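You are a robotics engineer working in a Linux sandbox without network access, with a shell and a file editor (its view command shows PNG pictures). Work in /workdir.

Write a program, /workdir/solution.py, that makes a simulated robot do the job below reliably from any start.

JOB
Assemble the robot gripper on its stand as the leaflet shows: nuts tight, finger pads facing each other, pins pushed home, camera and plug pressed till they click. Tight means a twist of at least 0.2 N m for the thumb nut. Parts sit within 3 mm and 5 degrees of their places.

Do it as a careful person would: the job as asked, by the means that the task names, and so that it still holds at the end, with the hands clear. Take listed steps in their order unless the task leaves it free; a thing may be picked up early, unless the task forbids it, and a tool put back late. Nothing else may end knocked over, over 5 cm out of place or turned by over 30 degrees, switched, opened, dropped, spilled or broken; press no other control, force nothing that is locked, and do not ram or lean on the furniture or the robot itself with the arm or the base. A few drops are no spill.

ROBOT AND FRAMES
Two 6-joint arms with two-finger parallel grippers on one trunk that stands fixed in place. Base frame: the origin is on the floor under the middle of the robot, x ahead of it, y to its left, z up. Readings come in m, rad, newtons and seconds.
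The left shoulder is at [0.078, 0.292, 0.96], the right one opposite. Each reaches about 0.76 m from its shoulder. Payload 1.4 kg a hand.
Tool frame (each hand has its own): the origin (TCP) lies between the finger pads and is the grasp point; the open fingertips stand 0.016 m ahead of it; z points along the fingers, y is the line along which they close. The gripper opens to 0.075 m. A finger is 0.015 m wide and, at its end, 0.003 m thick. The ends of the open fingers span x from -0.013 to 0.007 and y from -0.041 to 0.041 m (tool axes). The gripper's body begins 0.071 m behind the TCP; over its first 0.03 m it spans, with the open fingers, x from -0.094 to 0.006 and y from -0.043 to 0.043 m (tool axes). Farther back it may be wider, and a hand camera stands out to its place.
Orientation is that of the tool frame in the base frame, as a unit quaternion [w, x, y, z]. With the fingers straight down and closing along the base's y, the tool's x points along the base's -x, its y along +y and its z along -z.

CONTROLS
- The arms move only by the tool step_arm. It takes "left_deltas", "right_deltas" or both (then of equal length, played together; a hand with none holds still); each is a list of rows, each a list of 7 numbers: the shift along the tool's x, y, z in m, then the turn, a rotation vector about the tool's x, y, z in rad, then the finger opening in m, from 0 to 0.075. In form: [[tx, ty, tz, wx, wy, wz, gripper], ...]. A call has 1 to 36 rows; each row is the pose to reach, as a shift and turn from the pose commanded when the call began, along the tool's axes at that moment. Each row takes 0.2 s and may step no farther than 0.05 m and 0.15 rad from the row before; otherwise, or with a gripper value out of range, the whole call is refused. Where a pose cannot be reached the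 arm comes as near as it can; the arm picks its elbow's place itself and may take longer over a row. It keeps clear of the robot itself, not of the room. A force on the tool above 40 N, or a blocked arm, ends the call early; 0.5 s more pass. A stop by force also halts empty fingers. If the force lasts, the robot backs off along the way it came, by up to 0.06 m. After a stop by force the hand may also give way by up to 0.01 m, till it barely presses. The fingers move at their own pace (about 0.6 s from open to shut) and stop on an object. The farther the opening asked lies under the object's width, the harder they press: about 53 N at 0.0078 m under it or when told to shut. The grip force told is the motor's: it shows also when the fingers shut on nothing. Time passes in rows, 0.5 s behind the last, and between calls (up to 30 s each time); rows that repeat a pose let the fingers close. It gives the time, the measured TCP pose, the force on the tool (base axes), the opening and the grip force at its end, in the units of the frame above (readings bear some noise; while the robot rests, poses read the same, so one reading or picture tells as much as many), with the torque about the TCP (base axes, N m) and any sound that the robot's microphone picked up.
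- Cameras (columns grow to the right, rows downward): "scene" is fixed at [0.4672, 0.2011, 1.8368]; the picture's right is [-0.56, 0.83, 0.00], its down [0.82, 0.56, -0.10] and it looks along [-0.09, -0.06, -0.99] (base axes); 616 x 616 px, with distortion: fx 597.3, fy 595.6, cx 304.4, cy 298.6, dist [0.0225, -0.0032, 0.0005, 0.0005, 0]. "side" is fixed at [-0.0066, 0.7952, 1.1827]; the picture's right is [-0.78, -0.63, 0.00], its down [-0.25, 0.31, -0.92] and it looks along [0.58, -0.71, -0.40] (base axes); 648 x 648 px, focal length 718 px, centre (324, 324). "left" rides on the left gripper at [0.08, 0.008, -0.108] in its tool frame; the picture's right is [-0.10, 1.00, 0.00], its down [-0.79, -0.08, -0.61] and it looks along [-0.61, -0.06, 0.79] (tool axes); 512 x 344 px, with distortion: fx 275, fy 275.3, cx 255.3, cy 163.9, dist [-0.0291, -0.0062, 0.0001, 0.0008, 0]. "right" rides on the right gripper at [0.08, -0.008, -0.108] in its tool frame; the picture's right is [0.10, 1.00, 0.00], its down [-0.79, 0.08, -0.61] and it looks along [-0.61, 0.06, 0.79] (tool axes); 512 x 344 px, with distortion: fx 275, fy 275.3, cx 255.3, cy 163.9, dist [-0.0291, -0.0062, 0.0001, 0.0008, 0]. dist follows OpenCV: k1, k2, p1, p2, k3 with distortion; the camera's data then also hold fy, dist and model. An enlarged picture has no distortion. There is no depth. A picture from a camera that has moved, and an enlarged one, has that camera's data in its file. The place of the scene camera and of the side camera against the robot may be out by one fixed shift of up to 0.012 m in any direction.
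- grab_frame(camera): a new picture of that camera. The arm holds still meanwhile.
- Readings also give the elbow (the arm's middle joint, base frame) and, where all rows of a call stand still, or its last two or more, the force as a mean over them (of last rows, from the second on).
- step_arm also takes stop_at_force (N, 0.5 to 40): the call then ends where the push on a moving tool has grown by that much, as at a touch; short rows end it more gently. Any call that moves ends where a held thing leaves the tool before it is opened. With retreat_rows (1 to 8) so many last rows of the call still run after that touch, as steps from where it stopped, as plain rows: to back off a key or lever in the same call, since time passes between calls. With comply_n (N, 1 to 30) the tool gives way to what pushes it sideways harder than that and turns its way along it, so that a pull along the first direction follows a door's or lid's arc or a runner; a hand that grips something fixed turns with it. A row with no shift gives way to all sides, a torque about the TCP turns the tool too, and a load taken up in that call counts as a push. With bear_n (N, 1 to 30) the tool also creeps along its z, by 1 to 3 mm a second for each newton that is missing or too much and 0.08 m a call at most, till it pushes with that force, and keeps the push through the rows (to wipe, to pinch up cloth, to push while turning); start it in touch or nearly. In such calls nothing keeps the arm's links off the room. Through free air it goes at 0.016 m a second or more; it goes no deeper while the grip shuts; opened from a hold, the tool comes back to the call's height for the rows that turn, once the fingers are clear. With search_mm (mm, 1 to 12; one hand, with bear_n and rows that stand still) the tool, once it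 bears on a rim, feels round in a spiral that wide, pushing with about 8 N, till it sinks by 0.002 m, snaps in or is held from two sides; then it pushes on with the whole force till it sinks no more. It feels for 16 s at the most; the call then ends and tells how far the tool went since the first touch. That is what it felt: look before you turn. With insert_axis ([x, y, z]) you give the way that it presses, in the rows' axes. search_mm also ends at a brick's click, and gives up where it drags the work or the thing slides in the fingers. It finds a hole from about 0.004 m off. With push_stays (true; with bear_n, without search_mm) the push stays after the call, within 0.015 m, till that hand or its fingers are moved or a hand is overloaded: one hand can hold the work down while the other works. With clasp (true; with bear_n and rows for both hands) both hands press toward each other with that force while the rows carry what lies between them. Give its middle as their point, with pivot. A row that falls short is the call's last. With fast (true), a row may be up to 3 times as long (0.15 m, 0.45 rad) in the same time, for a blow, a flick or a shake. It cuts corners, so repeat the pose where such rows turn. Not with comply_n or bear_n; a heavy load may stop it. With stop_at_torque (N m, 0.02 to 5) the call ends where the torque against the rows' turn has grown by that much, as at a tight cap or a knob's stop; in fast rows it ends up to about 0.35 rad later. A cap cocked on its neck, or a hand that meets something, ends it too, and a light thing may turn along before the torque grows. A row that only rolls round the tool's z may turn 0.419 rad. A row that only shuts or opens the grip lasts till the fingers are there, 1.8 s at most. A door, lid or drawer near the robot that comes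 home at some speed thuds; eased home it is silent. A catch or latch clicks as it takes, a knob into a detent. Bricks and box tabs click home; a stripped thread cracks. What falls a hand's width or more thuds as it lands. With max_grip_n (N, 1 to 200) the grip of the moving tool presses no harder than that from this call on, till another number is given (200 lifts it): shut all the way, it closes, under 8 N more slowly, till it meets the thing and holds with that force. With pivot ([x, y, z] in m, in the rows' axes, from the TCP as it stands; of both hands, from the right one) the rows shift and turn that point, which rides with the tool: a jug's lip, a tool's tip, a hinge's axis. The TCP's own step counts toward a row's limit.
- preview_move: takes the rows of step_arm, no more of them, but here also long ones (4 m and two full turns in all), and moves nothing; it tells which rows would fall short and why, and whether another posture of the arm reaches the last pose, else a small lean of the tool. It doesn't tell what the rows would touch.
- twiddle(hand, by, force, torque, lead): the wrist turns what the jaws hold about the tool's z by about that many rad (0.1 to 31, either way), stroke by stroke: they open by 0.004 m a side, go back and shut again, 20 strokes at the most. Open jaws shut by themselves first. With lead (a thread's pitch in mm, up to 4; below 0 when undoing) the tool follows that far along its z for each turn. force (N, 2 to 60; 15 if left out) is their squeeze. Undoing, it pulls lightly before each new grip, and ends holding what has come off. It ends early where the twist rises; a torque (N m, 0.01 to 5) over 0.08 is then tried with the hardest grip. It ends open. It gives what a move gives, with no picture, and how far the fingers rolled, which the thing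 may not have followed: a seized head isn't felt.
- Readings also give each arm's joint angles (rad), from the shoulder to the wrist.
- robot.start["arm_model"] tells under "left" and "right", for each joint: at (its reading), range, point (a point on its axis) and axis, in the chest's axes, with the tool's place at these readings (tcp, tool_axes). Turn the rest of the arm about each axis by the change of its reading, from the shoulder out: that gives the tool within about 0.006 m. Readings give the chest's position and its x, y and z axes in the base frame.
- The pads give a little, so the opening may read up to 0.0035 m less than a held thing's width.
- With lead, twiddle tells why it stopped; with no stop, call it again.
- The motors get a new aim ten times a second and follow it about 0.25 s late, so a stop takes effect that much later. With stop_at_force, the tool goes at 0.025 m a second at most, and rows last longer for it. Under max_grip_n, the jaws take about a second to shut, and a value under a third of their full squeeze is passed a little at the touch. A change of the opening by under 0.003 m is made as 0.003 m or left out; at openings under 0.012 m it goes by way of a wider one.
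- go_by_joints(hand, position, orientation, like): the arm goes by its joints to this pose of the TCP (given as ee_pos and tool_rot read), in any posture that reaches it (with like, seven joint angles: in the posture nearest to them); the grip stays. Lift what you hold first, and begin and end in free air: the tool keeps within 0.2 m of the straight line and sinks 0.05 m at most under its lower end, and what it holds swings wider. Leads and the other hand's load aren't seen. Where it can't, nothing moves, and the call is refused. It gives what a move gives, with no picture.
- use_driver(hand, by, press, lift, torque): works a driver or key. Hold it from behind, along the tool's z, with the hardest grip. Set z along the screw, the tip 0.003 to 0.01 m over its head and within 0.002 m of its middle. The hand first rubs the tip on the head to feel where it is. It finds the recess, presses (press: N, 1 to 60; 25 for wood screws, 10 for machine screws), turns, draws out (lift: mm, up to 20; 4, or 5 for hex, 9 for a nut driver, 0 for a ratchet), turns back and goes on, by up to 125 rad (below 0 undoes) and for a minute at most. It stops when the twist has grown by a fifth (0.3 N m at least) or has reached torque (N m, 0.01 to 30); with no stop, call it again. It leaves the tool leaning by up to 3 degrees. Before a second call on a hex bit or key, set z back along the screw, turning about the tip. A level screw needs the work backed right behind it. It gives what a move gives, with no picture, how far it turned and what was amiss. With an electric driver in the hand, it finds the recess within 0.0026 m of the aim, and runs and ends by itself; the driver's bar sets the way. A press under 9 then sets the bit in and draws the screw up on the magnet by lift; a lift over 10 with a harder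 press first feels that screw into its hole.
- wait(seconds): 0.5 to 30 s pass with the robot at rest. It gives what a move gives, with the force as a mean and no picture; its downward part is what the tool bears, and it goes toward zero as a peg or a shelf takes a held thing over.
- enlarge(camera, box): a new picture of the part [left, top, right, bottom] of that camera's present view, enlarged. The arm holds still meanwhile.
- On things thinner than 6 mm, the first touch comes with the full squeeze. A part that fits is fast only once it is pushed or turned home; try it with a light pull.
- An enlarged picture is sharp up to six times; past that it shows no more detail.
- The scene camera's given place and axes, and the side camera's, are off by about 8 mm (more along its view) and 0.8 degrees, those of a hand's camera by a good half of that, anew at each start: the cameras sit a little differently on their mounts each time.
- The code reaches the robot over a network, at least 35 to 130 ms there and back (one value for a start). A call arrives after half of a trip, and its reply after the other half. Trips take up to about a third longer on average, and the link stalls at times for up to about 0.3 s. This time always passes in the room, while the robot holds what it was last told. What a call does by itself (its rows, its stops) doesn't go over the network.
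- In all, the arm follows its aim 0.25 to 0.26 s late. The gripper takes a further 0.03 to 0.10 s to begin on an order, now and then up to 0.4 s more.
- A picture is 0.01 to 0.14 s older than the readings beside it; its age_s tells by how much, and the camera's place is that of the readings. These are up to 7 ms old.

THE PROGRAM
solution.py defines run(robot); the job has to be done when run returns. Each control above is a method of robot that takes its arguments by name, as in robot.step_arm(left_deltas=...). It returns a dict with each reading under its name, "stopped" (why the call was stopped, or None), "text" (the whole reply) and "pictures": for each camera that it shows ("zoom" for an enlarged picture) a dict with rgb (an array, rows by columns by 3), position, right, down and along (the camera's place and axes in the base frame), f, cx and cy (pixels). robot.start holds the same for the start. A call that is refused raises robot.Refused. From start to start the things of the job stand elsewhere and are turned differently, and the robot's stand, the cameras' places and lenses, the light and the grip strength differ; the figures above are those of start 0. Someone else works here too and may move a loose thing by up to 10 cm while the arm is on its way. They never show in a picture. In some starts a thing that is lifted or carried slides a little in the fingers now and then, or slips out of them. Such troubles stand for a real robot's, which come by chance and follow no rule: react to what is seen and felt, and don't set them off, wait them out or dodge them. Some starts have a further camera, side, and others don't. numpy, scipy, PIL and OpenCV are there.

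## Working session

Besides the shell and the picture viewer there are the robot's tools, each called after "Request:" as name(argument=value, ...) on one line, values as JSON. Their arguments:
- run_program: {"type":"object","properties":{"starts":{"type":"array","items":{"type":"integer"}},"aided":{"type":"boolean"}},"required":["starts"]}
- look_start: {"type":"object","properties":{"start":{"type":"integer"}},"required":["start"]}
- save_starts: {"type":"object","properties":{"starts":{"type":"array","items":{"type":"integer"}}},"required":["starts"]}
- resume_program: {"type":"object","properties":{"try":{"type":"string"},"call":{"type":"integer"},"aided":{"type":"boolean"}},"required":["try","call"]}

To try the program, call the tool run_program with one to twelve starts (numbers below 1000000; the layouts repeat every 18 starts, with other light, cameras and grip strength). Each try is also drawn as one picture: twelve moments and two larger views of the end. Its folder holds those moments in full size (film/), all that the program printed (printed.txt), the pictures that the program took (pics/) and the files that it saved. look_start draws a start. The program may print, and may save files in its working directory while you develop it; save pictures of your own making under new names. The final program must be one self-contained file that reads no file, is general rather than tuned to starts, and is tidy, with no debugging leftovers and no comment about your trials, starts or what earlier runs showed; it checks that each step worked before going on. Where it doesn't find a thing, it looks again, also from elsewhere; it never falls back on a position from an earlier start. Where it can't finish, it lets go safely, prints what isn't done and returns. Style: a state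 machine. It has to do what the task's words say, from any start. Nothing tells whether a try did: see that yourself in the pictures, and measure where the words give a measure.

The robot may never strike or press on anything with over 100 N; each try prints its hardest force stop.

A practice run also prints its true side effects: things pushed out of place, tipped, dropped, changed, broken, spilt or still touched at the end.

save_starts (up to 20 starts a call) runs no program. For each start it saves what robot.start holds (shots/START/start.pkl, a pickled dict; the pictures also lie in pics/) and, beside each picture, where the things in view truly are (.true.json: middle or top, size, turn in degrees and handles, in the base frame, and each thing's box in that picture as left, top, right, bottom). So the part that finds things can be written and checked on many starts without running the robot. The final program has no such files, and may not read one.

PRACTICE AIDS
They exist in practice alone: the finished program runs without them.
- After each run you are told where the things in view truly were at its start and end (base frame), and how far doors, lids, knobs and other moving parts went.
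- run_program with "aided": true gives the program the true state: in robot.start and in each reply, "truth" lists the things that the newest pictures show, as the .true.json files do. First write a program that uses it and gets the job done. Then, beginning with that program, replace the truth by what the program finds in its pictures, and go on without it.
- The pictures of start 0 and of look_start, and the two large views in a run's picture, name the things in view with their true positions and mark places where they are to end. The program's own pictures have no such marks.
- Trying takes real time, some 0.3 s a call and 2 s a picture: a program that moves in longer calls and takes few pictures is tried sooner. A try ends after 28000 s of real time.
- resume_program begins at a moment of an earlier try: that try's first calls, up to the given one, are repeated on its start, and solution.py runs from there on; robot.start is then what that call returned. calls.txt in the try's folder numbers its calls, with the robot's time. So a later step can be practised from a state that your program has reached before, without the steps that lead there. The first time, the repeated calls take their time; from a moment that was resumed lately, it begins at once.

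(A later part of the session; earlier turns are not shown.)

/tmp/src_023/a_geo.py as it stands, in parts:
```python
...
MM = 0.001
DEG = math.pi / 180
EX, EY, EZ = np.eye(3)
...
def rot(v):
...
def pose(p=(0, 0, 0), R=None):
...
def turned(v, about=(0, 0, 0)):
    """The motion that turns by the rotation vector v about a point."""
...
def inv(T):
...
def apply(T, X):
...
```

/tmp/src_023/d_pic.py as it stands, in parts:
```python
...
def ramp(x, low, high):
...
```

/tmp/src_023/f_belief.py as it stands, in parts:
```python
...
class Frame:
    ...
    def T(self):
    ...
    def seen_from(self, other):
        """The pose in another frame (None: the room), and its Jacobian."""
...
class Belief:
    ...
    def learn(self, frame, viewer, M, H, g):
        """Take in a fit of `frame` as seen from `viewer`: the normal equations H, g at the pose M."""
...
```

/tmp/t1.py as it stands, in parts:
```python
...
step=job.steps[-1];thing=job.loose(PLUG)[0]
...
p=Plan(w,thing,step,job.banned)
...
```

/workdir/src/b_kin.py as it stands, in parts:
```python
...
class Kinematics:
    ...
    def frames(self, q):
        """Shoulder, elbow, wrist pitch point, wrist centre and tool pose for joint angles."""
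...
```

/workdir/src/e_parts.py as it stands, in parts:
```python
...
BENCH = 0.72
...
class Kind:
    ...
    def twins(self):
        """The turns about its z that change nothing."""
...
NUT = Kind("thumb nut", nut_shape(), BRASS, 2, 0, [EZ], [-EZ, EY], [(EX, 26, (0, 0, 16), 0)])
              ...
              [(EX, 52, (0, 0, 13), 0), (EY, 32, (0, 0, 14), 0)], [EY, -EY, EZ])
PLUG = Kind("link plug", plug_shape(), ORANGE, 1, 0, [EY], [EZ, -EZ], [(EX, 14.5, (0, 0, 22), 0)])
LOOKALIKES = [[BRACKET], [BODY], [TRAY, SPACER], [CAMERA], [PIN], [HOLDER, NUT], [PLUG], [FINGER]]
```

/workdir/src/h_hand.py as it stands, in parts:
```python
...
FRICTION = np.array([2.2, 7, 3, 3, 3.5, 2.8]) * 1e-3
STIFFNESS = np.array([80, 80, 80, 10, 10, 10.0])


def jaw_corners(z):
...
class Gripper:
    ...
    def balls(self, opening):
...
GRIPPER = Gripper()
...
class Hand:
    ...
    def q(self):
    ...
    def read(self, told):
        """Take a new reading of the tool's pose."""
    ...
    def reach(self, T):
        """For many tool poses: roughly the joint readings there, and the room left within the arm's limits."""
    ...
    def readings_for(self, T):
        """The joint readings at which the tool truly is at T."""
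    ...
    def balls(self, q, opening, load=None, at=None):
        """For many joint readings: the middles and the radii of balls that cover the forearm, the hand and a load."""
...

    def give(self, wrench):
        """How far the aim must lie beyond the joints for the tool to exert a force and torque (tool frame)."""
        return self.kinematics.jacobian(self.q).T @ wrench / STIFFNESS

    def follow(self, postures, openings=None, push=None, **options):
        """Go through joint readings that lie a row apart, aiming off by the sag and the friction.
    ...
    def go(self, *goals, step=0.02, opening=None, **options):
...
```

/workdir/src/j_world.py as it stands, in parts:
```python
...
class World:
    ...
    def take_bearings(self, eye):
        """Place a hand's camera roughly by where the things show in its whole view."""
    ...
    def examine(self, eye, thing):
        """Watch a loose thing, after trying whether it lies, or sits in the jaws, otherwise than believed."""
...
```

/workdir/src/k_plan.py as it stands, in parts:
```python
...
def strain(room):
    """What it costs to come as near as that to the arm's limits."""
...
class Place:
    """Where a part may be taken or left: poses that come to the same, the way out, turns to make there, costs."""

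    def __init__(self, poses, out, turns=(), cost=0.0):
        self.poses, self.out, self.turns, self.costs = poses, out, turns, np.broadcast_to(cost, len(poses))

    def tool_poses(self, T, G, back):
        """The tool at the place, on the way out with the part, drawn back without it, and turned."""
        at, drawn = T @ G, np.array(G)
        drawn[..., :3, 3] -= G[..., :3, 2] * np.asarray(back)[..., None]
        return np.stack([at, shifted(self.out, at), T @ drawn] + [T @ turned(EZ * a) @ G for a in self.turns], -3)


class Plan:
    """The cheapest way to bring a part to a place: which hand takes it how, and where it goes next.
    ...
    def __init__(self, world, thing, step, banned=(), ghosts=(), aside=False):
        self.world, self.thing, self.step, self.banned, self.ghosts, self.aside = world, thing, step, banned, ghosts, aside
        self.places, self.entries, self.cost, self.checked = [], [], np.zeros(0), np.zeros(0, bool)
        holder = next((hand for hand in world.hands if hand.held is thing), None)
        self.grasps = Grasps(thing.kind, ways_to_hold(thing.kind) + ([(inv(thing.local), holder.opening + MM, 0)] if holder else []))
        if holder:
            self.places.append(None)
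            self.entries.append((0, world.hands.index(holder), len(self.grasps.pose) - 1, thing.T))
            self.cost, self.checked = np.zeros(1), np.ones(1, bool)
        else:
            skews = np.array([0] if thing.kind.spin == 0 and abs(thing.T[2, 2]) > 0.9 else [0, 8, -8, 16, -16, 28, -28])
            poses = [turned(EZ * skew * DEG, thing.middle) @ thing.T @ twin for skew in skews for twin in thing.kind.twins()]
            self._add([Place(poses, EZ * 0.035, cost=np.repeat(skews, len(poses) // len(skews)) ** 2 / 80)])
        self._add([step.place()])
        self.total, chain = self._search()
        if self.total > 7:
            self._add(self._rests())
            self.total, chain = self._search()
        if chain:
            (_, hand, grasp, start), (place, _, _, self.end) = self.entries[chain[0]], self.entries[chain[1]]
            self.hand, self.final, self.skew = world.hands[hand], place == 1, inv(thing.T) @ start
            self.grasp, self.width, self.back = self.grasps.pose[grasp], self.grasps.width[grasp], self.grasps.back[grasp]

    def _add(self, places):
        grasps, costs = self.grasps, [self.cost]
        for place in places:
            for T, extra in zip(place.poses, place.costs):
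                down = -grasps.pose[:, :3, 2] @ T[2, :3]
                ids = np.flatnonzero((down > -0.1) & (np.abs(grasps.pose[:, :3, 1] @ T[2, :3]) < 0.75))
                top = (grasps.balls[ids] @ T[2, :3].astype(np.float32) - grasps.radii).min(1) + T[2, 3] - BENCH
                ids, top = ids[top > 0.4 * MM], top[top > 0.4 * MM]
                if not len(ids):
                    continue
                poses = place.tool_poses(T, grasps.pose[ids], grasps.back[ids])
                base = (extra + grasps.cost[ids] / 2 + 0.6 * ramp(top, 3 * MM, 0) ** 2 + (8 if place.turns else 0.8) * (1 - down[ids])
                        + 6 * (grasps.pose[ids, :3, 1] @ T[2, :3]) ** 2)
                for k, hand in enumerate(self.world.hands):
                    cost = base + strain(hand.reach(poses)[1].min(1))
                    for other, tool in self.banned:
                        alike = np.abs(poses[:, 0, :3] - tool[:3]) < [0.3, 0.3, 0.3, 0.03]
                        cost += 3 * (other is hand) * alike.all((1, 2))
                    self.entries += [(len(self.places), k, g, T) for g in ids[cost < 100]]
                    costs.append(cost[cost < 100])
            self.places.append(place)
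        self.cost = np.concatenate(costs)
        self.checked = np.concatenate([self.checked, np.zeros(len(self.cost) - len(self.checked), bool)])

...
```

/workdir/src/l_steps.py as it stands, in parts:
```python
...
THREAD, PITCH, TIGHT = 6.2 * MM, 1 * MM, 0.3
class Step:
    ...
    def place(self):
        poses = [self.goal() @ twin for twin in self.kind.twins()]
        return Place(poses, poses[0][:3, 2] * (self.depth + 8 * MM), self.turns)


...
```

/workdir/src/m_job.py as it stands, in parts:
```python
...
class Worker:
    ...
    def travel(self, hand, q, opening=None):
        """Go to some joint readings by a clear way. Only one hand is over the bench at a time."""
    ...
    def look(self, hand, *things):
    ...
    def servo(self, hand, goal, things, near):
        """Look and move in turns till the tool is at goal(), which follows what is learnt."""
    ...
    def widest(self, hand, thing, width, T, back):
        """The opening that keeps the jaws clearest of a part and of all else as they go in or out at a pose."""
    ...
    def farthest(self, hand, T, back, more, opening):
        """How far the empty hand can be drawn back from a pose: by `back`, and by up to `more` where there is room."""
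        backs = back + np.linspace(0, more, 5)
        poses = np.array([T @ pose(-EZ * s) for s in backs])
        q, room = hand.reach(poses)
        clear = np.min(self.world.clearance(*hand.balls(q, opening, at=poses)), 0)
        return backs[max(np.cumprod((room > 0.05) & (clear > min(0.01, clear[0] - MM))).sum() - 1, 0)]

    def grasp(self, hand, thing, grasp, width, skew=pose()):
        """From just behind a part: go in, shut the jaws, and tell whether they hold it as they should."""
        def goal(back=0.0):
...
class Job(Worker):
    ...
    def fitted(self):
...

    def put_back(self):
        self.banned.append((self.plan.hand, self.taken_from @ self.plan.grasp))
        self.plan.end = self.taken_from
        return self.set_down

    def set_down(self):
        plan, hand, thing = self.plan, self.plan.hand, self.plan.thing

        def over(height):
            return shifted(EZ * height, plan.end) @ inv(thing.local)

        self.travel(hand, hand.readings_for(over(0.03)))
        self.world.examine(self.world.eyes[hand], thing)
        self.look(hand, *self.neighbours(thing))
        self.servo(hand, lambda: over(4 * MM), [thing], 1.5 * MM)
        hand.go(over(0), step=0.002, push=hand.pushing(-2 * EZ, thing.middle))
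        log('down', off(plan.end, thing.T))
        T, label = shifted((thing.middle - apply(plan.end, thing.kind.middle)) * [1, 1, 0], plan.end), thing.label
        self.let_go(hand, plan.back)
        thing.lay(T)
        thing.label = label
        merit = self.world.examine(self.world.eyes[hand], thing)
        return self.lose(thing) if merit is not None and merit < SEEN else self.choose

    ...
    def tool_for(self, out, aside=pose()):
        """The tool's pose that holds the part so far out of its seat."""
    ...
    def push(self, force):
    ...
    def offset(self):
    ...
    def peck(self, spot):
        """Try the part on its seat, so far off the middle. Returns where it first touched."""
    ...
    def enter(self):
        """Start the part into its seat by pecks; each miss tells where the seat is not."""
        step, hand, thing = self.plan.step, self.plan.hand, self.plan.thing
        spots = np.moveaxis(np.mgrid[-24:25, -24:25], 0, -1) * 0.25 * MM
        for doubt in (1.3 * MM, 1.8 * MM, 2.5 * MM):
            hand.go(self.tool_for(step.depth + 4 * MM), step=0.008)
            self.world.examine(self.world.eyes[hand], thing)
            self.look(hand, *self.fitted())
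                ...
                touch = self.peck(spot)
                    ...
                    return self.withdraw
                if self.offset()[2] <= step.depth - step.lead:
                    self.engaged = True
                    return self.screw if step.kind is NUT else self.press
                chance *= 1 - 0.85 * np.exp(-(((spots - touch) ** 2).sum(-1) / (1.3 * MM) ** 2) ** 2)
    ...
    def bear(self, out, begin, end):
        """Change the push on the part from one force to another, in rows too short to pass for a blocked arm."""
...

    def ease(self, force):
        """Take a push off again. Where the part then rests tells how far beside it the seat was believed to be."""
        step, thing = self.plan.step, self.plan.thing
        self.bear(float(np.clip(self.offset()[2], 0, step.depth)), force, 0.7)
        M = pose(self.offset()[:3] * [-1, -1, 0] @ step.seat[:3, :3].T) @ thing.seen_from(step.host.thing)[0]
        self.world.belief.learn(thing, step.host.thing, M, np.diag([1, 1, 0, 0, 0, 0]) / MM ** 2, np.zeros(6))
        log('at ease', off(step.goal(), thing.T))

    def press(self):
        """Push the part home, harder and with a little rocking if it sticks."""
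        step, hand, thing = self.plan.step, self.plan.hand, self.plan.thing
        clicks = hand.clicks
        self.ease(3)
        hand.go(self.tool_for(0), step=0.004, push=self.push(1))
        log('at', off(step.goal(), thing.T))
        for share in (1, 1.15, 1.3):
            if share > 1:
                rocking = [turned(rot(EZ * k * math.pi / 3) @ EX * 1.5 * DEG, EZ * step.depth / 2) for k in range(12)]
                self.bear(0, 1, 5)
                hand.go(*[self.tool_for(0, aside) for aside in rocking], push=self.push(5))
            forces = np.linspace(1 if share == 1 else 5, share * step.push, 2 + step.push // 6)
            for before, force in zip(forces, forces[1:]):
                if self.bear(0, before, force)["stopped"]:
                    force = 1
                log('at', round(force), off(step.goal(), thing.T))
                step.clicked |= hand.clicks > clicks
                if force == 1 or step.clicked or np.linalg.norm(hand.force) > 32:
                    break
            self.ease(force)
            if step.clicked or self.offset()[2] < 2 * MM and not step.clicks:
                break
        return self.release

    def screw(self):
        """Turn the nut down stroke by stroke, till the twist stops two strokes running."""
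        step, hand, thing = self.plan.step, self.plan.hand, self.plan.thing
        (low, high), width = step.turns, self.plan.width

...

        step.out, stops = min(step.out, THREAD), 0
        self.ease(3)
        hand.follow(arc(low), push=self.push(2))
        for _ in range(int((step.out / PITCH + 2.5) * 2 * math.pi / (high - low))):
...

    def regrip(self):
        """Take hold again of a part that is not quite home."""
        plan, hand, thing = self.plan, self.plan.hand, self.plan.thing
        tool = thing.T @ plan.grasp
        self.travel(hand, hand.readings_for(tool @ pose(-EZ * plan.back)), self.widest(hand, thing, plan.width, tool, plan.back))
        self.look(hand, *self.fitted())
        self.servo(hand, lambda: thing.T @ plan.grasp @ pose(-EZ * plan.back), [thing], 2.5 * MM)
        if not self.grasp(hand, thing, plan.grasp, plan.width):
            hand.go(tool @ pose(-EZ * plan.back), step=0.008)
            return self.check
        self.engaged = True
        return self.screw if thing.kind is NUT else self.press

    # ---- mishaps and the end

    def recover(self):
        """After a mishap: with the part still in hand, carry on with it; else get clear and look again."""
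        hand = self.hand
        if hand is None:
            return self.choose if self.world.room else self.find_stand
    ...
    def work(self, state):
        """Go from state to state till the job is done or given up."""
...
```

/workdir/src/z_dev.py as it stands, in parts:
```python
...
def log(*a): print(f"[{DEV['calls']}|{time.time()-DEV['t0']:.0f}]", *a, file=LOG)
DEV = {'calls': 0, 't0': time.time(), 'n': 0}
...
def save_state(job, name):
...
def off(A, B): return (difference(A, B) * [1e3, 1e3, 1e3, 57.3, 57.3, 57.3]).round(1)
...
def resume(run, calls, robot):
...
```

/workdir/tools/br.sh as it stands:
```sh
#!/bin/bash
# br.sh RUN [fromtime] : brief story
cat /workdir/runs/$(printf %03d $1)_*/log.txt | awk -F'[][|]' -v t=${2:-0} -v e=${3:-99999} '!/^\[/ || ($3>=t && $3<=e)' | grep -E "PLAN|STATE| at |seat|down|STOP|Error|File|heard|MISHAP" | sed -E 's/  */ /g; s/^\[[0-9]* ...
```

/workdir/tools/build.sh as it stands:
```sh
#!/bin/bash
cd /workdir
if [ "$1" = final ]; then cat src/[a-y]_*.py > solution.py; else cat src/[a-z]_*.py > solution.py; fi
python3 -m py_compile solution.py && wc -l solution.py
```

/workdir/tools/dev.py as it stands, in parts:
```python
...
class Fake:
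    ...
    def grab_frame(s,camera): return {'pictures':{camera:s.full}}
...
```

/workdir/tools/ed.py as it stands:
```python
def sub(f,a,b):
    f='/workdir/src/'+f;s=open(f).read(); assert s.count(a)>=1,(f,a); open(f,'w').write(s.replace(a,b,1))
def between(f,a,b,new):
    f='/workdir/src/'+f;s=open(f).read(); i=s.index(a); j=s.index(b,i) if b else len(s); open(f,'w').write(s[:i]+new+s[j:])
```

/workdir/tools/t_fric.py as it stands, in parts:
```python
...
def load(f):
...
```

```bash
cd /workdir; export OMP_NUM_THREADS=1; cat > /tmp/e.py <<'E'
exec(open('/workdir/tools/ed.py').read())
sub('k_plan.py','''    """Where a part may be taken or left: poses that come to the same, the way out, turns to make there, costs."""

    def __init__(self, poses, out, turns=(), cost=0.0):
        self.poses, self.out, self.turns, self.costs = poses, out, turns, np.broadcast_to(cost, len(poses))
''','''    """Where a part may be taken or left: poses that come to the same, the way out, what to do there, costs."""

    def __init__(self, poses, out, turns=(), push=0.0, cost=0.0):
        self.poses, self.out, self.turns, self.push = poses, out, turns, push
        self.costs = np.broadcast_to(cost, len(poses))
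''')
sub('k_plan.py','''        else:
            skews =''','''        elif thing.parent:
            self._add([step.place()])
        else:
            skews =''')
sub('k_plan.py','''            poses = [turned(EZ * skew * DEG, thing.middle) @ thing.T @ twin for skew in skews for twin in thing.kind.twins()]
''','''            T = thing.T @ turned(EZ * math.atan2(-thing.T[2, 0], thing.T[2, 1]) * (thing.kind.spin == 0))
            poses = [turned(EZ * skew * DEG, thing.middle) @ T @ twin for skew in skews for twin in thing.kind.twins()]
''')
sub('k_plan.py','if self.total > 7:','if self.total > 7 and (holder or not thing.parent):')
sub('k_plan.py','''                top = (grasps.balls[ids] @ T[2, :3].astype(np.float32) - grasps.radii).min(1) + T[2, 3] - BENCH
''','''                floor = min(BENCH - T[2, 3], (self.thing.shape.cloud @ T[2, :3]).min())
                top = (grasps.balls[ids] @ T[2, :3].astype(np.float32) - grasps.radii).min(1) - floor
''')
sub('k_plan.py','''                    cost = base + strain(hand.reach(poses)[1].min(1))
''','''                    q, room = hand.reach(poses)
                    cost = base + strain(room.min(1))
                    if place.push:
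                        cost += 4 * ramp(place.push * hand.lever(q[:, 0], T), 0.5 * WRIST, 2.5 * WRIST)
''')
sub('l_steps.py','self.turns)\n','self.turns, self.push)\n')
sub('h_hand.py','''STIFFNESS = np.array([80, 80, 80, 10, 10, 10.0])
''','''STIFFNESS = np.array([80, 80, 80, 10, 10, 10.0])
WRIST = 2.4
''')
sub('h_hand.py','''    def give(self, wrench):''','''    def lever(self, q, T):
        """The lever that a push along the z of a pose has on the wrist, which bears no more than WRIST (N m)."""
        pitch = apply(inv(T) @ self.base.T, self.kinematics.frames(q + self.joints.errors[:6])[2])
        return np.linalg.norm(pitch[..., :2], axis=-1)

    def give(self, wrench):''')
E
python3 /tmp/e.py; python3 /tmp/t1.py | head -30; cat >> /tmp/t1.py <<'E'
print(p.hand.name,p.final,(thing.T@p.skew@p.grasp)[:3,2],(p.end@p.grasp)[:3,:3].T, p.hand.lever(p.hand.reach(p.end@p.grasp)[0],p.end))
print(p.hand.kinematics.reach,p.hand.kinematics.link,p.hand.kinematics.range)
E
python3 /tmp/t1.py | tail -11
```

```text
[ 0.501 -0.206  0.726] [-0.561  0.828 -0.01 ] stand [0.483 0.11  0.72 ] [-0.014 -1.    -0.   ]
18.935239686640195
0 289
90    pl0 right cost 14.4 g 0.7 z [ 0.01 -0.01 -1.  ] room 0.60 hard 45.0 holder pile -20.9 top 1.3 x [-0.56  0.83 -0.01]
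100    pl0 right cost 14.5 g 0.7 z [-0.09  0.14 -0.99] room 0.44 hard 33.0 room pile -26.0 top 0.6 x [-0.55  0.82  0.16]
-80    pl0 right cost 14.5 g 0.7 z [ 0.1  -0.15 -0.98] room 0.24 hard 20.2 holder pile -38.7 top 0.6 x [ 0.55 -0.81  0.18]
-90    pl0 right cost 14.5 g 0.7 z [ 0.01 -0.01 -1.  ] room 0.18 hard 25.2 holder pile -40.0 top 1.3 x [ 0.56 -0.83  0.01]
80    pl0 right cost 14.5 g 0.7 z [ 0.1  -0.15 -0.98] room 0.72 hard 35.1 holder pile -17.2 top 0.4 x [-0.55  0.81 -0.18]
-70    pl0 right cost 14.6 g 1.1 z [ 0.2  -0.29 -0.94] room 0.30 hard 15.0 holder pile -15.0 top 1.4 x [ 0.52 -0.78  0.35]
70    pl0 right cost 14.6 g 1.1 z [ 0.2  -0.29 -0.94] room 0.83 hard 32.5 holder pile -35.1 top 1.1 x [-0.52  0.78 -0.35]
110    pl0 right cost 14.7 g 1.1 z [-0.19  0.28 -0.94] room 0.20 hard 18.0 room pile -38.8 top 1.4 x [-0.53  0.78  0.33]
-60    pl0 right cost 14.8 g 1.1 z [ 0.28 -0.42 -0.86] room 0.35 hard 8.0 holder pile -14.0 top 0.8 x [ 0.48 -0.71  0.51]
60    pl0 right cost 14.8 g 1.1 z [ 0.28 -0.42 -0.86] room 0.80 hard 28.6 holder pile -40.0 top 0.5 x [-0.48  0.71 -0.51]
50    pl0 right cost 15.0 g 1.1 z [ 0.36 -0.54 -0.76] room 0.73 hard 23.6 holder pile -32.1 top 0.1 x [-0.43  0.63 -0.65]
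-100    pl0 right cost 15.1 g 0.7 z [-0.09  0.14 -0.99] room 0.10 hard 29.1 holder pile -34.0 top 0.5 x [ 0.55 -0.82 -0.16]
-110    pl0 right cost 15.7 g 1.1 z [-0.15  0.3  -0.94] room 0.15 hard 33.6 holder pile -21.5 top 1.2 x [ 0.41 -0.85 -0.33]
120    pl0 right cost 16.4 g 1.1 z [-0.22  0.44 -0.87] room 0.07 hard 12.0 room pile -42.8 top 0.9 x [-0.38  0.78  0.49]
-120    pl0 right cost 18.1 g 1.1 z [-0.15  0.47 -0.87] room 0.19 hard 58.1 holder pile -15.5 top 0.6 x [ 0.27 -0.83 -0.49]
-130    pl0 right cost 19.1 g 1.1 z [-0.2   0.6  -0.77] room 0.07 hard 50.0 holder pile -28.7 top 0.1 x [ 0.24 -0.73 -0.64]
-140    pl0 right cost 25.1 g 1.1 z [-0.08  0.76 -0.65] room 0.18 hard 54.0 holder pile -40.0 top -0.1 x [ 0.07 -0.65 -0.76]
1 2454
0    pl1 left cost 1.5 g 0.0 z [-0. -0. -1.] room 0.30 hard 1.4 lock pin pile 70.5 top 93.7 x [ 0.71  0.7  -0.  ]
-20    pl1 left cost 1.6 g 1.1 z [ 0.34 -0.   -0.94] room 0.71 hard 2.7 padded finger pile 87.8 top 98.5 x [-0.94  0.01 -0.34]
-30    pl1 left cost 1.6 g 1.1 z [ 0.48  0.13 -0.87] room 0.62 hard 5.1 wrist camera pile 98.8 top 97.9 x [-0.84 -0.22 -0.5 ]
10    pl1 left cost 1.7 g 0.7 z [ 0.12  0.12 -0.98] room 0.37 hard 4.2 lock pin pile 92.2 top 97.9 x [0.7  0.69 0.17]
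-30    pl1 right cost 1.8 g 1.1 z [ 0.48  0.13 -0.87] room 0.37 hard 5.1 wrist camera pile 98.8 top 97.9 x [-0.84 -0.22 -0.5 ]
-20    pl1 right cost 2.1 g 1.1 z [ 0.34 -0.   -0.94] room 0.11 hard 2.7 padded finger pile 87.8 top 98.5 x [-0.94  0.01 -0.34]
-40    pl1 left cost 2.1 g 0.7 z [ 0.56  0.32 -0.77] room 0.51 hard 4.5 lock pin pile 109.1 top 96.3 x [-0.67 -0.38 -0.64]
20    pl1 left cost 2.3 g 0.3 z [ 0.24  0.24 -0.94] room 0.44 hard 3.5 lock pin pile 122.2 top 95.4 x [0.67 0.66 0.34]
-40    pl1 right cost 2.4 g 0.3 z [ 0.62 -0.17 -0.77] room 0.27 hard 2.5 wrist camera pile 111.4 top 94.8 x [-0.74  0.2  -0.64]
40    pl1 right cost 4.4 g 0.7 z [ 0.62 -0.17 -0.77] room 0.13 hard 2.7 wrist camera pile 148.0 top 86.9 x [ 0.74 -0.2   0.64]
60    pl1 left cost 4.5 g 1.1 z [ 0.75  0.43 -0.5 ] room 0.23 hard 5.2 wrist camera pile 127.6 top 52.9 x [0.44 0.25 0.87]
right True [ 0.285 -0.421 -0.861] [[-0.482  0.133 -0.866]
 [ 0.266  0.964 -0.   ]
 [ 0.835 -0.23  -0.5  ]] 0.1409701165410414
[0.044 0.    0.166] 0.07393170604356689 [[-2.583  1.25 ]
 [-1.536  2.059]
 [ 0.035  3.054]
 [-1.536  1.536]
 [ 0.035  3.107]
 [-2.059  2.059]]
```

```bash
cd /workdir; export OMP_NUM_THREADS=1; cat > /tmp/e.py <<'E'
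exec(open('/workdir/tools/ed.py').read())
sub('m_job.py','''                if self.offset()[2] <= step.depth - step.lead:
                    self.engaged = True
''','''                if self.offset()[2] <= step.depth - step.lead and self.ease(3):
''')
between('m_job.py','    def ease(self, force):','    def screw(self):','''    def ease(self, force):
        """Take a push off again and tell whether the part is in its seat. If so, it shows where the seat is."""
        step, thing = self.plan.step, self.plan.thing
        self.bear(float(np.clip(self.offset()[2], 0, step.depth - step.lead - MM)), force, 0.7)
        log('at ease', off(step.goal(), thing.T))
        self.engaged = self.offset()[2] <= step.depth - step.lead
        if self.engaged:
            M = pose(self.offset()[:3] * [-1, -1, 0] @ step.seat[:3, :3].T) @ thing.seen_from(step.host.thing)[0]
            self.world.belief.learn(thing, step.host.thing, M, np.diag([1, 1, 0, 0, 0, 0]) / MM ** 2, np.zeros(6))
        return self.engaged

    def press(self):
        """Push the part home, harder and with a little rocking if it sticks, but no harder than the wrist bears."""
        step, hand, thing = self.plan.step, self.plan.hand, self.plan.thing
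        clicks, most = hand.clicks, WRIST / hand.lever(hand.q, step.goal())
        hand.go(self.tool_for(0), step=0.004, push=self.push(1))
        log('at', round(most), off(step.goal(), thing.T))
        for share in (1, 1.15, 1.3):
            if share > 1:
                rocking = [turned(rot(EZ * k * math.pi / 3) @ EX * 1.5 * DEG, EZ * step.depth / 2) for k in range(12)]
                self.bear(0, 1, 5)
                hand.go(*[self.tool_for(0, aside) for aside in rocking], push=self.push(5))
            forces = np.linspace(1 if share == 1 else 5, min(share * step.push, most), 2 + step.push // 6)
            for before, force in zip(forces, forces[1:]):
                if self.bear(0, before, force)["stopped"]:
                    force = 1
                log('at', round(force), off(step.goal(), thing.T))
                step.clicked |= hand.clicks > clicks
                if force == 1 or step.clicked or np.linalg.norm(hand.force) > 32:
                    break
            if not self.ease(force):
                return self.withdraw
            if step.clicked or (most < share * step.push if step.clicks else self.offset()[2] < 2 * MM):
                break
        return self.release

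''')
sub('m_job.py','''        step.out, stops = min(step.out, THREAD), 0
        self.ease(3)
''','''        step.out, stops = min(step.out, THREAD), 0
''')
between('m_job.py','    def regrip(self):','    # ---- mishaps','''    def regrip(self):
        """Take hold again of a part that is not quite home, in the way that suits its seat best."""
        step, thing = self.plan.step, self.plan.thing
        if (plan := Plan(self.world, thing, step, self.banned)).total < np.inf:
            plan.grasp, plan.end, self.plan = inv(step.goal()) @ plan.end @ plan.grasp, step.goal(), plan
        plan, hand, tool = self.plan, self.plan.hand, thing.T @ self.plan.grasp
        log('PLAN regrip', hand.name, f'{plan.total:.1f}', tool[:3, 2])
        self.travel(hand, hand.readings_for(tool @ pose(-EZ * plan.back)), self.widest(hand, thing, plan.width, tool, plan.back))
        self.world.take_bearings(self.world.eyes[hand])
        self.look(hand, *self.fitted())
        self.servo(hand, lambda: thing.T @ plan.grasp @ pose(-EZ * plan.back), [thing], 2.5 * MM)
        if not self.grasp(hand, thing, plan.grasp, plan.width):
            self.banned.append((hand, tool))
            hand.go(tool @ pose(-EZ * plan.back), step=0.008)
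            return self.check
        self.engaged = True
        return self.screw if thing.kind is NUT else self.press

''')
between('m_job.py','    def put_back(self):','    def set_down(self):','''    def put_back(self):
        """Set the part down where it was taken, or on a free place if it is held otherwise by now."""
        plan = self.plan
        self.banned.append((plan.hand, self.taken_from @ plan.grasp))
        plan.end = self.taken_from
        if apply(plan.end @ inv(plan.thing.local), GRIPPER.balls(plan.width)[:, :3])[:, 2].min() < BENCH - 3 * MM:
            self.plan = Plan(self.world, plan.thing, plan.step, self.banned, aside=True)
            if self.plan.total == np.inf:
                self.plan = plan
                return self.bring
        return self.set_down

''')
sub('e_parts.py','[EY], [EZ, -EZ], [(EX, 14.5, (0, 0, 22), 0)])','[EY], [EZ, -EZ], [(EX, 14.5, (0, 0, 22), 0)], [EY, EZ])')
E
python3 /tmp/e.py; tools/build.sh; cat > exp.py <<'E'
job=resume(30,913,robot);w=job.world
DEV['rec']=1
DEV['until']=lambda j,s: j.mishaps>2 or s.__name__ in('put_back','find') or DEV['calls']>1200
job.work(job.choose)
save_state(job,'end')
E
sed -n 910,916p runs/030_start0/calls.txt | cut -c1-150; head -3 runs/030_start0/calls.txt | cut -c1-150
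```

```text
2704 solution.py
910 973.2 s enlarge
911 973.4 s enlarge
912 973.4 s enlarge
913 973.6 s enlarge
914 974.0 s enlarge
915 974.1 s enlarge
916 978.6 s step_arm
1 4.0 s step_arm
2 8.0 s step_arm
3 8.0 s grab_frame
```

Request:
resume_program(try="030_start0", call=913)

```text
start 0: the program ran to its end; ended at 1139 s after 209 calls; force stops 0; side effects: grip plug is still touched; picture: runs/031_start0/film.png
truly, at the start (base frame, m): spacer plate middle [0.4, 0.417, 0.726], turned -7.0 degrees; camera bracket middle [0.389, -0.04, 0.725], turned 3.0 degrees; gripper body middle [0.431, 0.262, 0.753], turned -99.0 degrees; padded finger middle [0.411, 0.126, 0.754], turned 141.0 degrees; lock pin middle [0.564, -0.01, 0.727], turned -71.0 degrees; padded finger middle [0.692, 0.403, 0.754], turned 162.0 degrees; lock pin middle [0.562, -0.069, 0.727], turned -103.0 degrees; thumb nut middle [0.362, 0.255, 0.733], turned -11.0 degrees; thumb nut middle [0.557, -0.13, 0.733], turned 170.0 degrees; wrist camera middle [0.551, 0.172, 0.736], turned -168.0 degrees; link plug middle [0.507, -0.204, 0.727], turned 125.0 degrees; stem middle [0.38, -0.335, 0.744], turned -90.0 degrees; pop shield middle [0.5, -0.309, 0.812], turned -90.0 degrees; cast foot middle [0.459, -0.44, 0.735], turned -90.0 degrees; shock cradle middle [0.39, -0.255, 0.74], turned -90.0 degrees; microphone body middle [0.385, -0.645, 0.755], turned -90.0 degrees
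truly, at the end (base frame, m): spacer plate middle [0.485, 0.11, 0.768], turned 90.0 degrees; camera bracket middle [0.458, 0.11, 0.779], turned -90.0 degrees; gripper body middle [0.485, 0.11, 0.817], turned -90.0 degrees; padded finger middle [0.485, 0.125, 0.864], turned -90.0 degrees; lock pin middle [0.473, 0.127, 0.84], turned -90.0 degrees; padded finger middle [0.485, 0.094, 0.864], turned 90.0 degrees; lock pin middle [0.473, 0.093, 0.84], turned -90.0 degrees; thumb nut middle [0.485, 0.167, 0.805], turned -123.0 degrees; thumb nut middle [0.485, 0.053, 0.805], turned -134.0 degrees; wrist camera middle [0.429, 0.11, 0.796], turned -90.0 degrees; link plug middle [0.433, 0.097, 0.844], turned 170.0 degrees; leaflet middle [0.669, 0.11, 0.867], turned -90.0 degrees; battery middle [0.5, -0.243, 0.749], turned -90.0 degrees; shock cradle middle [0.39, -0.255, 0.74], turned -90.0 degrees; pop shield middle [0.5, -0.309, 0.812], turned -90.0 degrees
Not done: the link plug is not fitted.
```

```bash
cd /workdir; tools/br.sh 31 | cut -c1-5000
```

```text
358 choose; PLAN link plug right 18.9 True take [0.28 -0.42 -0.86] leave [0.83 -0.23 -0.5] [0.42 0.09 0.80]; 361 take; carry; bring; 391 enter; peck [0. 0.] [-0.67 1.00] [-1.2 0.3 8. 0.1 0.2 -0.1]; peck [0.25 -0.5] [-0.31 -0.22] [0.6 -1.3 6.4 -0.1 -0.3 0.]; peck [1. -0.25] [0.35 0.46] [0.8 -0.9 7.3 -0.1 0.1 0.1]; peck [0.75 -1.25] [0.38 -0.76] [0.8 -1.5 7. 0. 0.1 0.1]; peck [-1.5 -1.] [-2.58 -0.50] [-2.3 -1.1 8.5 0.2 0.1 0.1]; peck [1.75 0.5] [1.48 0.74] [1.6 0.4 8.6 -0. -0. 0.1]; peck [-0.5 -2.] [-0.81 -2.36] [0.2 -1.5 7.1 -0.1 -0. 0.3]; peck [0. 0.] [0.39 -0.71] [-0.2 -1.8 6.9 -0.3 -0. 0.1]; peck [-0.5 0.75] [-0.85 1.60] [-1.2 0.4 7.8 -0.1 0.4 -0.3]; peck [-1.25 -0.5] [-3.38 0.99] [-3.9 -1.5 8.4 -0.4 0.6 -0.];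 peck [1. 0.75] [0.38 0.89] [0.4 -0.5 7.8 -0.2 0.1 0.1]; peck [-1.25 -0.75] [-2.35 0.22] [-2.7 -0.2 8.1 -0. 0.4 -0.1]; peck [-0.75 -1.5] [-0.00 -0.99] [-0. -2. 6.4 -0.2 -0.3 -0.]; peck [2. 0.25] [0.94 0.13] [0.8 -1.4 6.6 -0.5 0.1 0.1]; peck [-1.5 -1.75] [-4.68 0.12] [-4.2 -0.8 8.7 0.4 0.4 -0.]; peck [-1.5 -1.75] [-2.51 -1.26] [-2.2 -1.5 7.9 0.1 0.2 -0.]; peck [2.25 -1.] [1.87 -0.61] [2.9 -1. 7.5 -0.1 -0.3 0.2]; peck [0. 0.] [-0.93 1.03] [-1.2 0.6 7.5 0. -0.1 0.1]; peck [0.5 -0.75] [0.73 -1.69] [0.2 -2.6 5.5 -0.5 -0.1 0.1]; ease [1.3 -0.7 6.4 -0. -0.6 -0.]; peck [1. 0.5] [1.52 0.81] [0.1 0.3 7.2 0. 0. -0.]; peck [-1.25 -1.] [-0.10 -1.16] [0. -2.4 5.8 -0.3 -0.6 0.1]; more [0. -2.1 4.1 -0.3 -0.3 0.1]; ease [1.1 -0.6 6.3 -0.1 -0.6 0.]; peck [-2. -0.75] [-2.91 -0.62] [-2.9 -1. 7.7 0.1 0.2 0.]; peck [0.25 2.5] [-0.46 3.09] [-0.7 1.9 7.8 -0.1 0.3 -0.]; peck [2.5 -0.75] [1.20 -0.10] [1.9 -0.2 7.5 0. 0. -0.]; peck [-1.5 -2.25] [-1.41 -1.49] [-0.2 -2.8 5.5 -0.3 -0.5 0.]; ease [0.8 -0.4 7.2 0.1 -0.4 -0.]; peck [3. -1.] [2.81 -1.10] [2.9 -1.8 7.4 -0.3 -0.2 0.1]; peck [1.75 2.5] [1.98 2.14] [1.8 1.8 7.2 -0.3 -0.3 0.1]; peck [-2.5 1.5] [-2.44 1.34] [-2.5 1.3 8.2 -0.1 -0.2 -0.]; peck [-0.25 -3.5] [0.11 -3.22] [-0.7 -3.3 6.2 -0.3 -0.2 0.2]; more [-0.6 -3.6 5. -0.3 -0.2 0.1]; ease [0.8 -0.3 6.9 0. -0.6 0.2]; peck [3.75 0.75] [2.59 1.06] [3.1 1. 8.1 0.1 0. 0.2]; peck [-2.25 -3.] [-3.50 -2.60] [-4.3 -3.7 7.9 0.1 0. 0.3]; peck [0. 1.5] [-0.96 2.04] [-1. 1.5 7.4 0.1 0.4 0.2]; withdraw; put_back; 
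```

```bash
cd /workdir; grep -E "fit#.*(plug|camera)" runs/031_start0/log.txt | cut -c1-130 | sed 's/  */ /g' | tail -32; ls runs/031_start0/film
```

```text
[915|360] fit#2 scene plug12 sup 0.68 like 0.82 shown 109 sur 0 z5.9 d [ 0.1 0.1 -0. 0. -0.1 -0. ] sd 0.6 5.1
[920|368] fit#5 right plug12 sup 0.49 like 0.75 shown 107 sur 0 z3.6 d [ 0.1 -0.1 0. -0.1 0. -0.1] sd 0.9 5.0
[922|370] fit#6 right plug12 sup 0.64 like 0.79 shown 99 sur 3 z4.2 d [ 0. -0.4 -1. -0.1 0.1 -0. ] sd 0.9 5.0
[924|371] fit#7 right plug12 sup 0.57 like 0.91 shown 115 sur 0 z3.8 d [ 0.2 -0.2 0.1 -0.2 0.2 -0. ] sd 0.8 5.0
[929|373] fit#8 right plug12 sup 0.47 like 0.87 shown 103 sur 6 z3.8 d [ 0.1 -0.5 -0.6 0. 0.1 -0.3] sd 0.6 4.9
[934|376] fit#9 right plug12 sup 0.48 like 0.90 shown 103 sur 4 z3.9 d [-0. -0.5 -0.5 0. 0.1 -0.3] sd 0.6 4.9
[941|380] fit#10 right plug12 sup 0.54 like 0.80 shown 86 sur 5 z2.7 d [-0. -0.1 -2.7 0.3 0. -0. ] sd 1.9 1.6
[943|387] fit#11 right plug12 sup 0.59 like 0.84 shown 87 sur 1 z2.7 d [-0.3 -0.5 -0.1 -0.1 0. 0. ] sd 1.2 1.5
[944|388] fit#12 right camera5 sup 0.32 like 0.75 shown 164 sur 4 z2.9 d [-1.1 0.3 -0.3 0. 0. 0. ] sd 1.0 0.5
[952|393] fit#22 right plug12 sup 0.59 like 0.70 shown 86 sur 1 z2.7 d [-0.3 -0.7 -0.1 -0.4 0.2 0. ] sd 1.0 1.4
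[953|394] fit#23 right camera5 sup 0.20 like 0.73 shown 194 sur 1 z2.8 d [ 0.2 -0.2 0. 0. -0. -0. ] sd 0.5 0.5
[959|397] fit#32 right plug12 sup 0.60 like 0.70 shown 86 sur 0 z2.7 d [-0.1 -0.4 -0. -0.3 0.1 -0. ] sd 0.8 1.2
[959|397] fit#33 right camera5 sup 0.20 like 0.72 shown 194 sur 0 z2.8 d [-0. -0. 0.1 0. 0. -0. ] sd 0.3 0.5
[989|456] fit#34 right plug12 sup 0.60 like 0.60 shown 87 sur 0 z2.6 d [-0.1 -0.4 -0. -0.3 0.2 -0. ] sd 0.9 1.3
[990|456] fit#35 right camera5 sup 0.35 like 0.77 shown 181 sur 7 z2.8 d [-0.1 -0.3 1.3 -0.1 -0.1 -0. ] sd 0.9 0.5
[998|462] fit#44 right plug12 sup 0.66 like 0.62 shown 87 sur 0 z3.8 d [-0. -0.4 -0. -0.3 0.1 -0. ] sd 0.7 1.2
[998|462] fit#45 right camera5 sup 0.20 like 0.73 shown 181 sur 0 z2.8 d [-0. -0.1 0.1 0. 0. -0. ] sd 0.3 0.5
[1000|464] fit#46 right plug12 sup 0.66 like 0.67 shown 87 sur 0 z3.8 d [-0. -0.2 0. -0.2 0. -0. ] sd 0.6 1.1
[1001|465] fit#47 right camera5 sup 0.30 like 0.79 shown 193 sur 5 z2.8 d [-0.2 0.1 0.2 -0.2 -0.1 -0.1] sd 0.4 0.5
[1044|551] fit#48 right plug12 sup 0.61 like 0.69 shown 87 sur 0 z3.8 d [ 0. -0.2 0. -0.2 -0. -0. ] sd 0.8 1.2
[1045|552] fit#49 right camera5 sup 0.42 like 0.79 shown 193 sur 4 z2.8 d [-0.8 -0.2 0.7 0.1 -0.1 0. ] sd 0.9 0.5
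[1052|556] fit#59 right plug12 sup 0.61 like 0.69 shown 87 sur 0 z3.8 d [-0. -0.2 -0. -0.1 0. 0. ] sd 0.6 1.1
[1052|556] fit#60 right camera5 sup 0.44 like 0.79 shown 193 sur 0 z2.8 d [-0. -0. 0.1 0. -0. 0.1] sd 0.3 0.4
[1054|558] fit#61 right plug12 sup 0.62 like 0.70 shown 87 sur 0 z3.8 d [-0. -0.2 -0. -0.1 -0. 0. ] sd 0.5 1.1
[1055|559] fit#62 right camera5 sup 0.39 like 0.78 shown 193 sur 4 z2.8 d [ 0.1 0.1 0.3 -0.1 -0. 0. ] sd 0.4 0.4
[1057|561] fit#63 right plug12 sup 0.63 like 0.80 shown 87 sur 0 z3.8 d [-0. -0.1 -0. -0.1 -0. 0. ] sd 0.5 1.0
[1058|562] fit#64 right camera5 sup 0.43 like 0.77 shown 193 sur 2 z2.8 d [ 0.2 0.1 0.1 -0. -0. 0.1] sd 0.4 0.4
00_712s.png
01_752s.png
02_794s.png
03_794s.png
04_838s.png
05_884s.png
06_931s.png
07_980s.png
08_1032s.png
09_1032s.png
10_1087s.png
11_1139s.png
```

View /workdir/runs/031_start0/film.png

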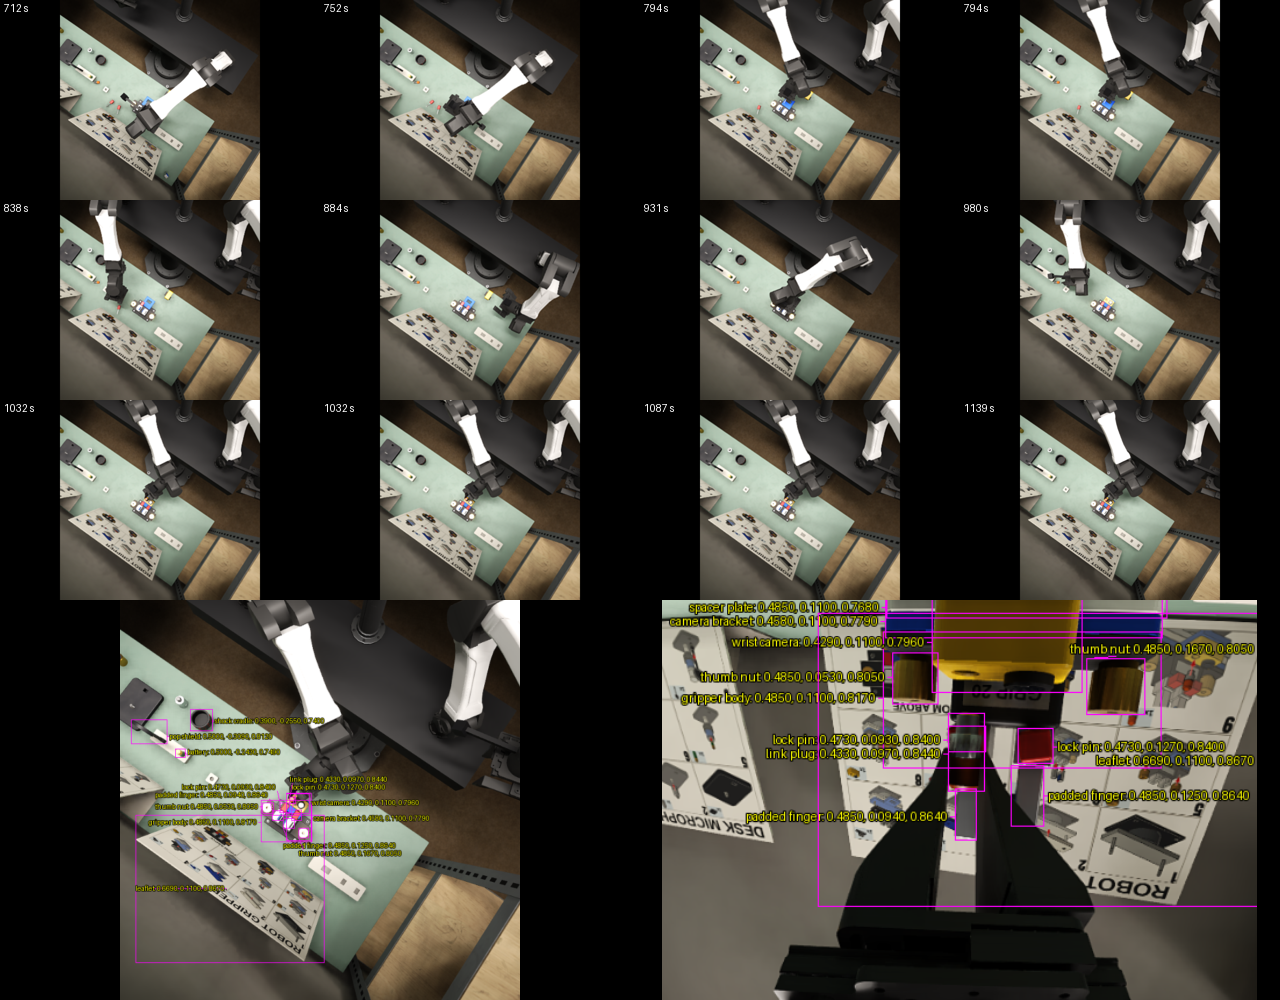

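```bash
cd /workdir; python3 - <<'E'
import json,glob
f=sorted(glob.glob('/workdir/shots/0/pics/*scene*.true.json'))[0]
j=json.load(open(f)); j=j if isinstance(j,list) else j.get('things',j)
for t in j:
    if 'plug' in t['name'] or 'wrist' in t['name']: print(t)
E
cat > exp.py <<'E'
job=resume(30,913,robot);w=job.world
DEV['until']=lambda j,s: j.mishaps>2 or s.__name__ in('put_back','find','enter')
job.work(job.choose)
step,hand,thing=job.plan.step,job.plan.hand,job.plan.thing
def tr(tag):
    t={x['name']:x for x in robot.grab_frame(camera=hand.name)['truth']}
    d=np.array(t['link plug']['centre'])-[0.429,0.096,0.8013+0.01645]
    d=np.array([-d[1],d[0],d[2]])*1e3
    log('at TRUE',tag,d.round(1),'read',off(step.goal(),thing.T),'F',hand.force,t['wrist camera']['centre'] if 'wrist camera' in t else '',t['link plug'].get('size'))
    return d*MM
hand.go(job.tool_for(step.depth+4*MM),step=0.008)
w.examine(w.eyes[hand],thing);job.look(hand,*job.fitted())
job.servo(hand,lambda: job.tool_for(step.depth+3*MM),[thing,step.host.thing],1.5*MM)
bs=[]
for k in range(3):
    hand.go(job.tool_for(step.depth+(3+k%2)*MM));bs.append(job.offset()[:3]-tr('air'))
b=np.mean(bs,0);log('at bias',b/MM)
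for k in range(5):
    job.peck(b[:2]);d=tr('peck')
    if d[2]<7*MM: break
aside=pose([*b[:2],0])
f0=3
for f in (0.7,3,5,7,9,12,14,16):
    fs=np.linspace(f0,f,5)[1:];f0=f
    r=hand.follow(np.array([hand.readings_for(job.tool_for(4*MM,aside))]*4),push=[job.push(x) for x in fs]);tr(f)
    if r['stopped'] or hand.clicks>1: break
hand.follow(np.array([hand.readings_for(job.tool_for(1*MM,aside))]*4),push=[job.push(x) for x in np.linspace(f0,0.7,5)[1:]]);tr('end')
E
```

```text
{'name': 'wrist camera', 'centre': [0.551, 0.172, 0.736], 'size': [0.052, 0.032, 0.04], 'yaw': -168.0, 'tilt': 90, 'foot_top_z': [0.72, 0.752], 'box': [252, 375, 278, 408]}
{'name': 'link plug', 'centre': [0.507, -0.204, 0.727], 'size': [0.015, 0.015, 0.033], 'yaw': 125.0, 'tilt': 90, 'foot_top_z': [0.72, 0.735], 'box': [103, 250, 123, 257]}
```

Request:
resume_program(try="030_start0", call=913, aided=true)

```text
start 0: the program ran to its end; ended at 1039 s after 98 calls; force stops 0; side effects: grip plug is still touched; picture: runs/032_start0/film.png
truly, at the start (base frame, m): spacer plate middle [0.4, 0.417, 0.726], turned -7.0 degrees; camera bracket middle [0.389, -0.04, 0.725], turned 3.0 degrees; gripper body middle [0.431, 0.262, 0.753], turned -99.0 degrees; padded finger middle [0.411, 0.126, 0.754], turned 141.0 degrees; lock pin middle [0.564, -0.01, 0.727], turned -71.0 degrees; padded finger middle [0.692, 0.403, 0.754], turned 162.0 degrees; lock pin middle [0.562, -0.069, 0.727], turned -103.0 degrees; thumb nut middle [0.362, 0.255, 0.733], turned -11.0 degrees; thumb nut middle [0.557, -0.13, 0.733], turned 170.0 degrees; wrist camera middle [0.551, 0.172, 0.736], turned -168.0 degrees; link plug middle [0.507, -0.204, 0.727], turned 125.0 degrees;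 stem middle [0.38, -0.335, 0.744], turned -90.0 degrees; pop shield middle [0.5, -0.309, 0.812], turned -90.0 degrees; cast foot middle [0.459, -0.44, 0.735], turned -90.0 degrees; shock cradle middle [0.39, -0.255, 0.74], turned -90.0 degrees; microphone body middle [0.385, -0.645, 0.755], turned -90.0 degrees
truly, at the end (base frame, m): spacer plate middle [0.485, 0.11, 0.768], turned 90.0 degrees; camera bracket middle [0.458, 0.11, 0.779], turned -90.0 degrees; gripper body middle [0.485, 0.11, 0.817], turned -90.0 degrees; padded finger middle [0.485, 0.125, 0.864], turned -90.0 degrees; lock pin middle [0.473, 0.127, 0.84], turned -90.0 degrees; padded finger middle [0.485, 0.094, 0.864], turned 90.0 degrees; lock pin middle [0.473, 0.093, 0.84], turned -90.0 degrees; thumb nut middle [0.485, 0.167, 0.805], turned -123.0 degrees; thumb nut middle [0.485, 0.053, 0.805], turned -134.0 degrees; wrist camera middle [0.429, 0.109, 0.797], turned -90.0 degrees; link plug middle [0.43, 0.094, 0.819], turned 157.0 degrees; leaflet middle [0.669, 0.11, 0.867], turned -90.0 degrees; battery middle [0.5, -0.243, 0.749], turned -90.0 degrees; shock cradle middle [0.39, -0.255, 0.74], turned -90.0 degrees; pop shield middle [0.5, -0.309, 0.812], turned -90.0 degrees; stem middle [0.38, -0.335, 0.744], turned -90.0 degrees
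Not done: the link plug is not fitted.
```

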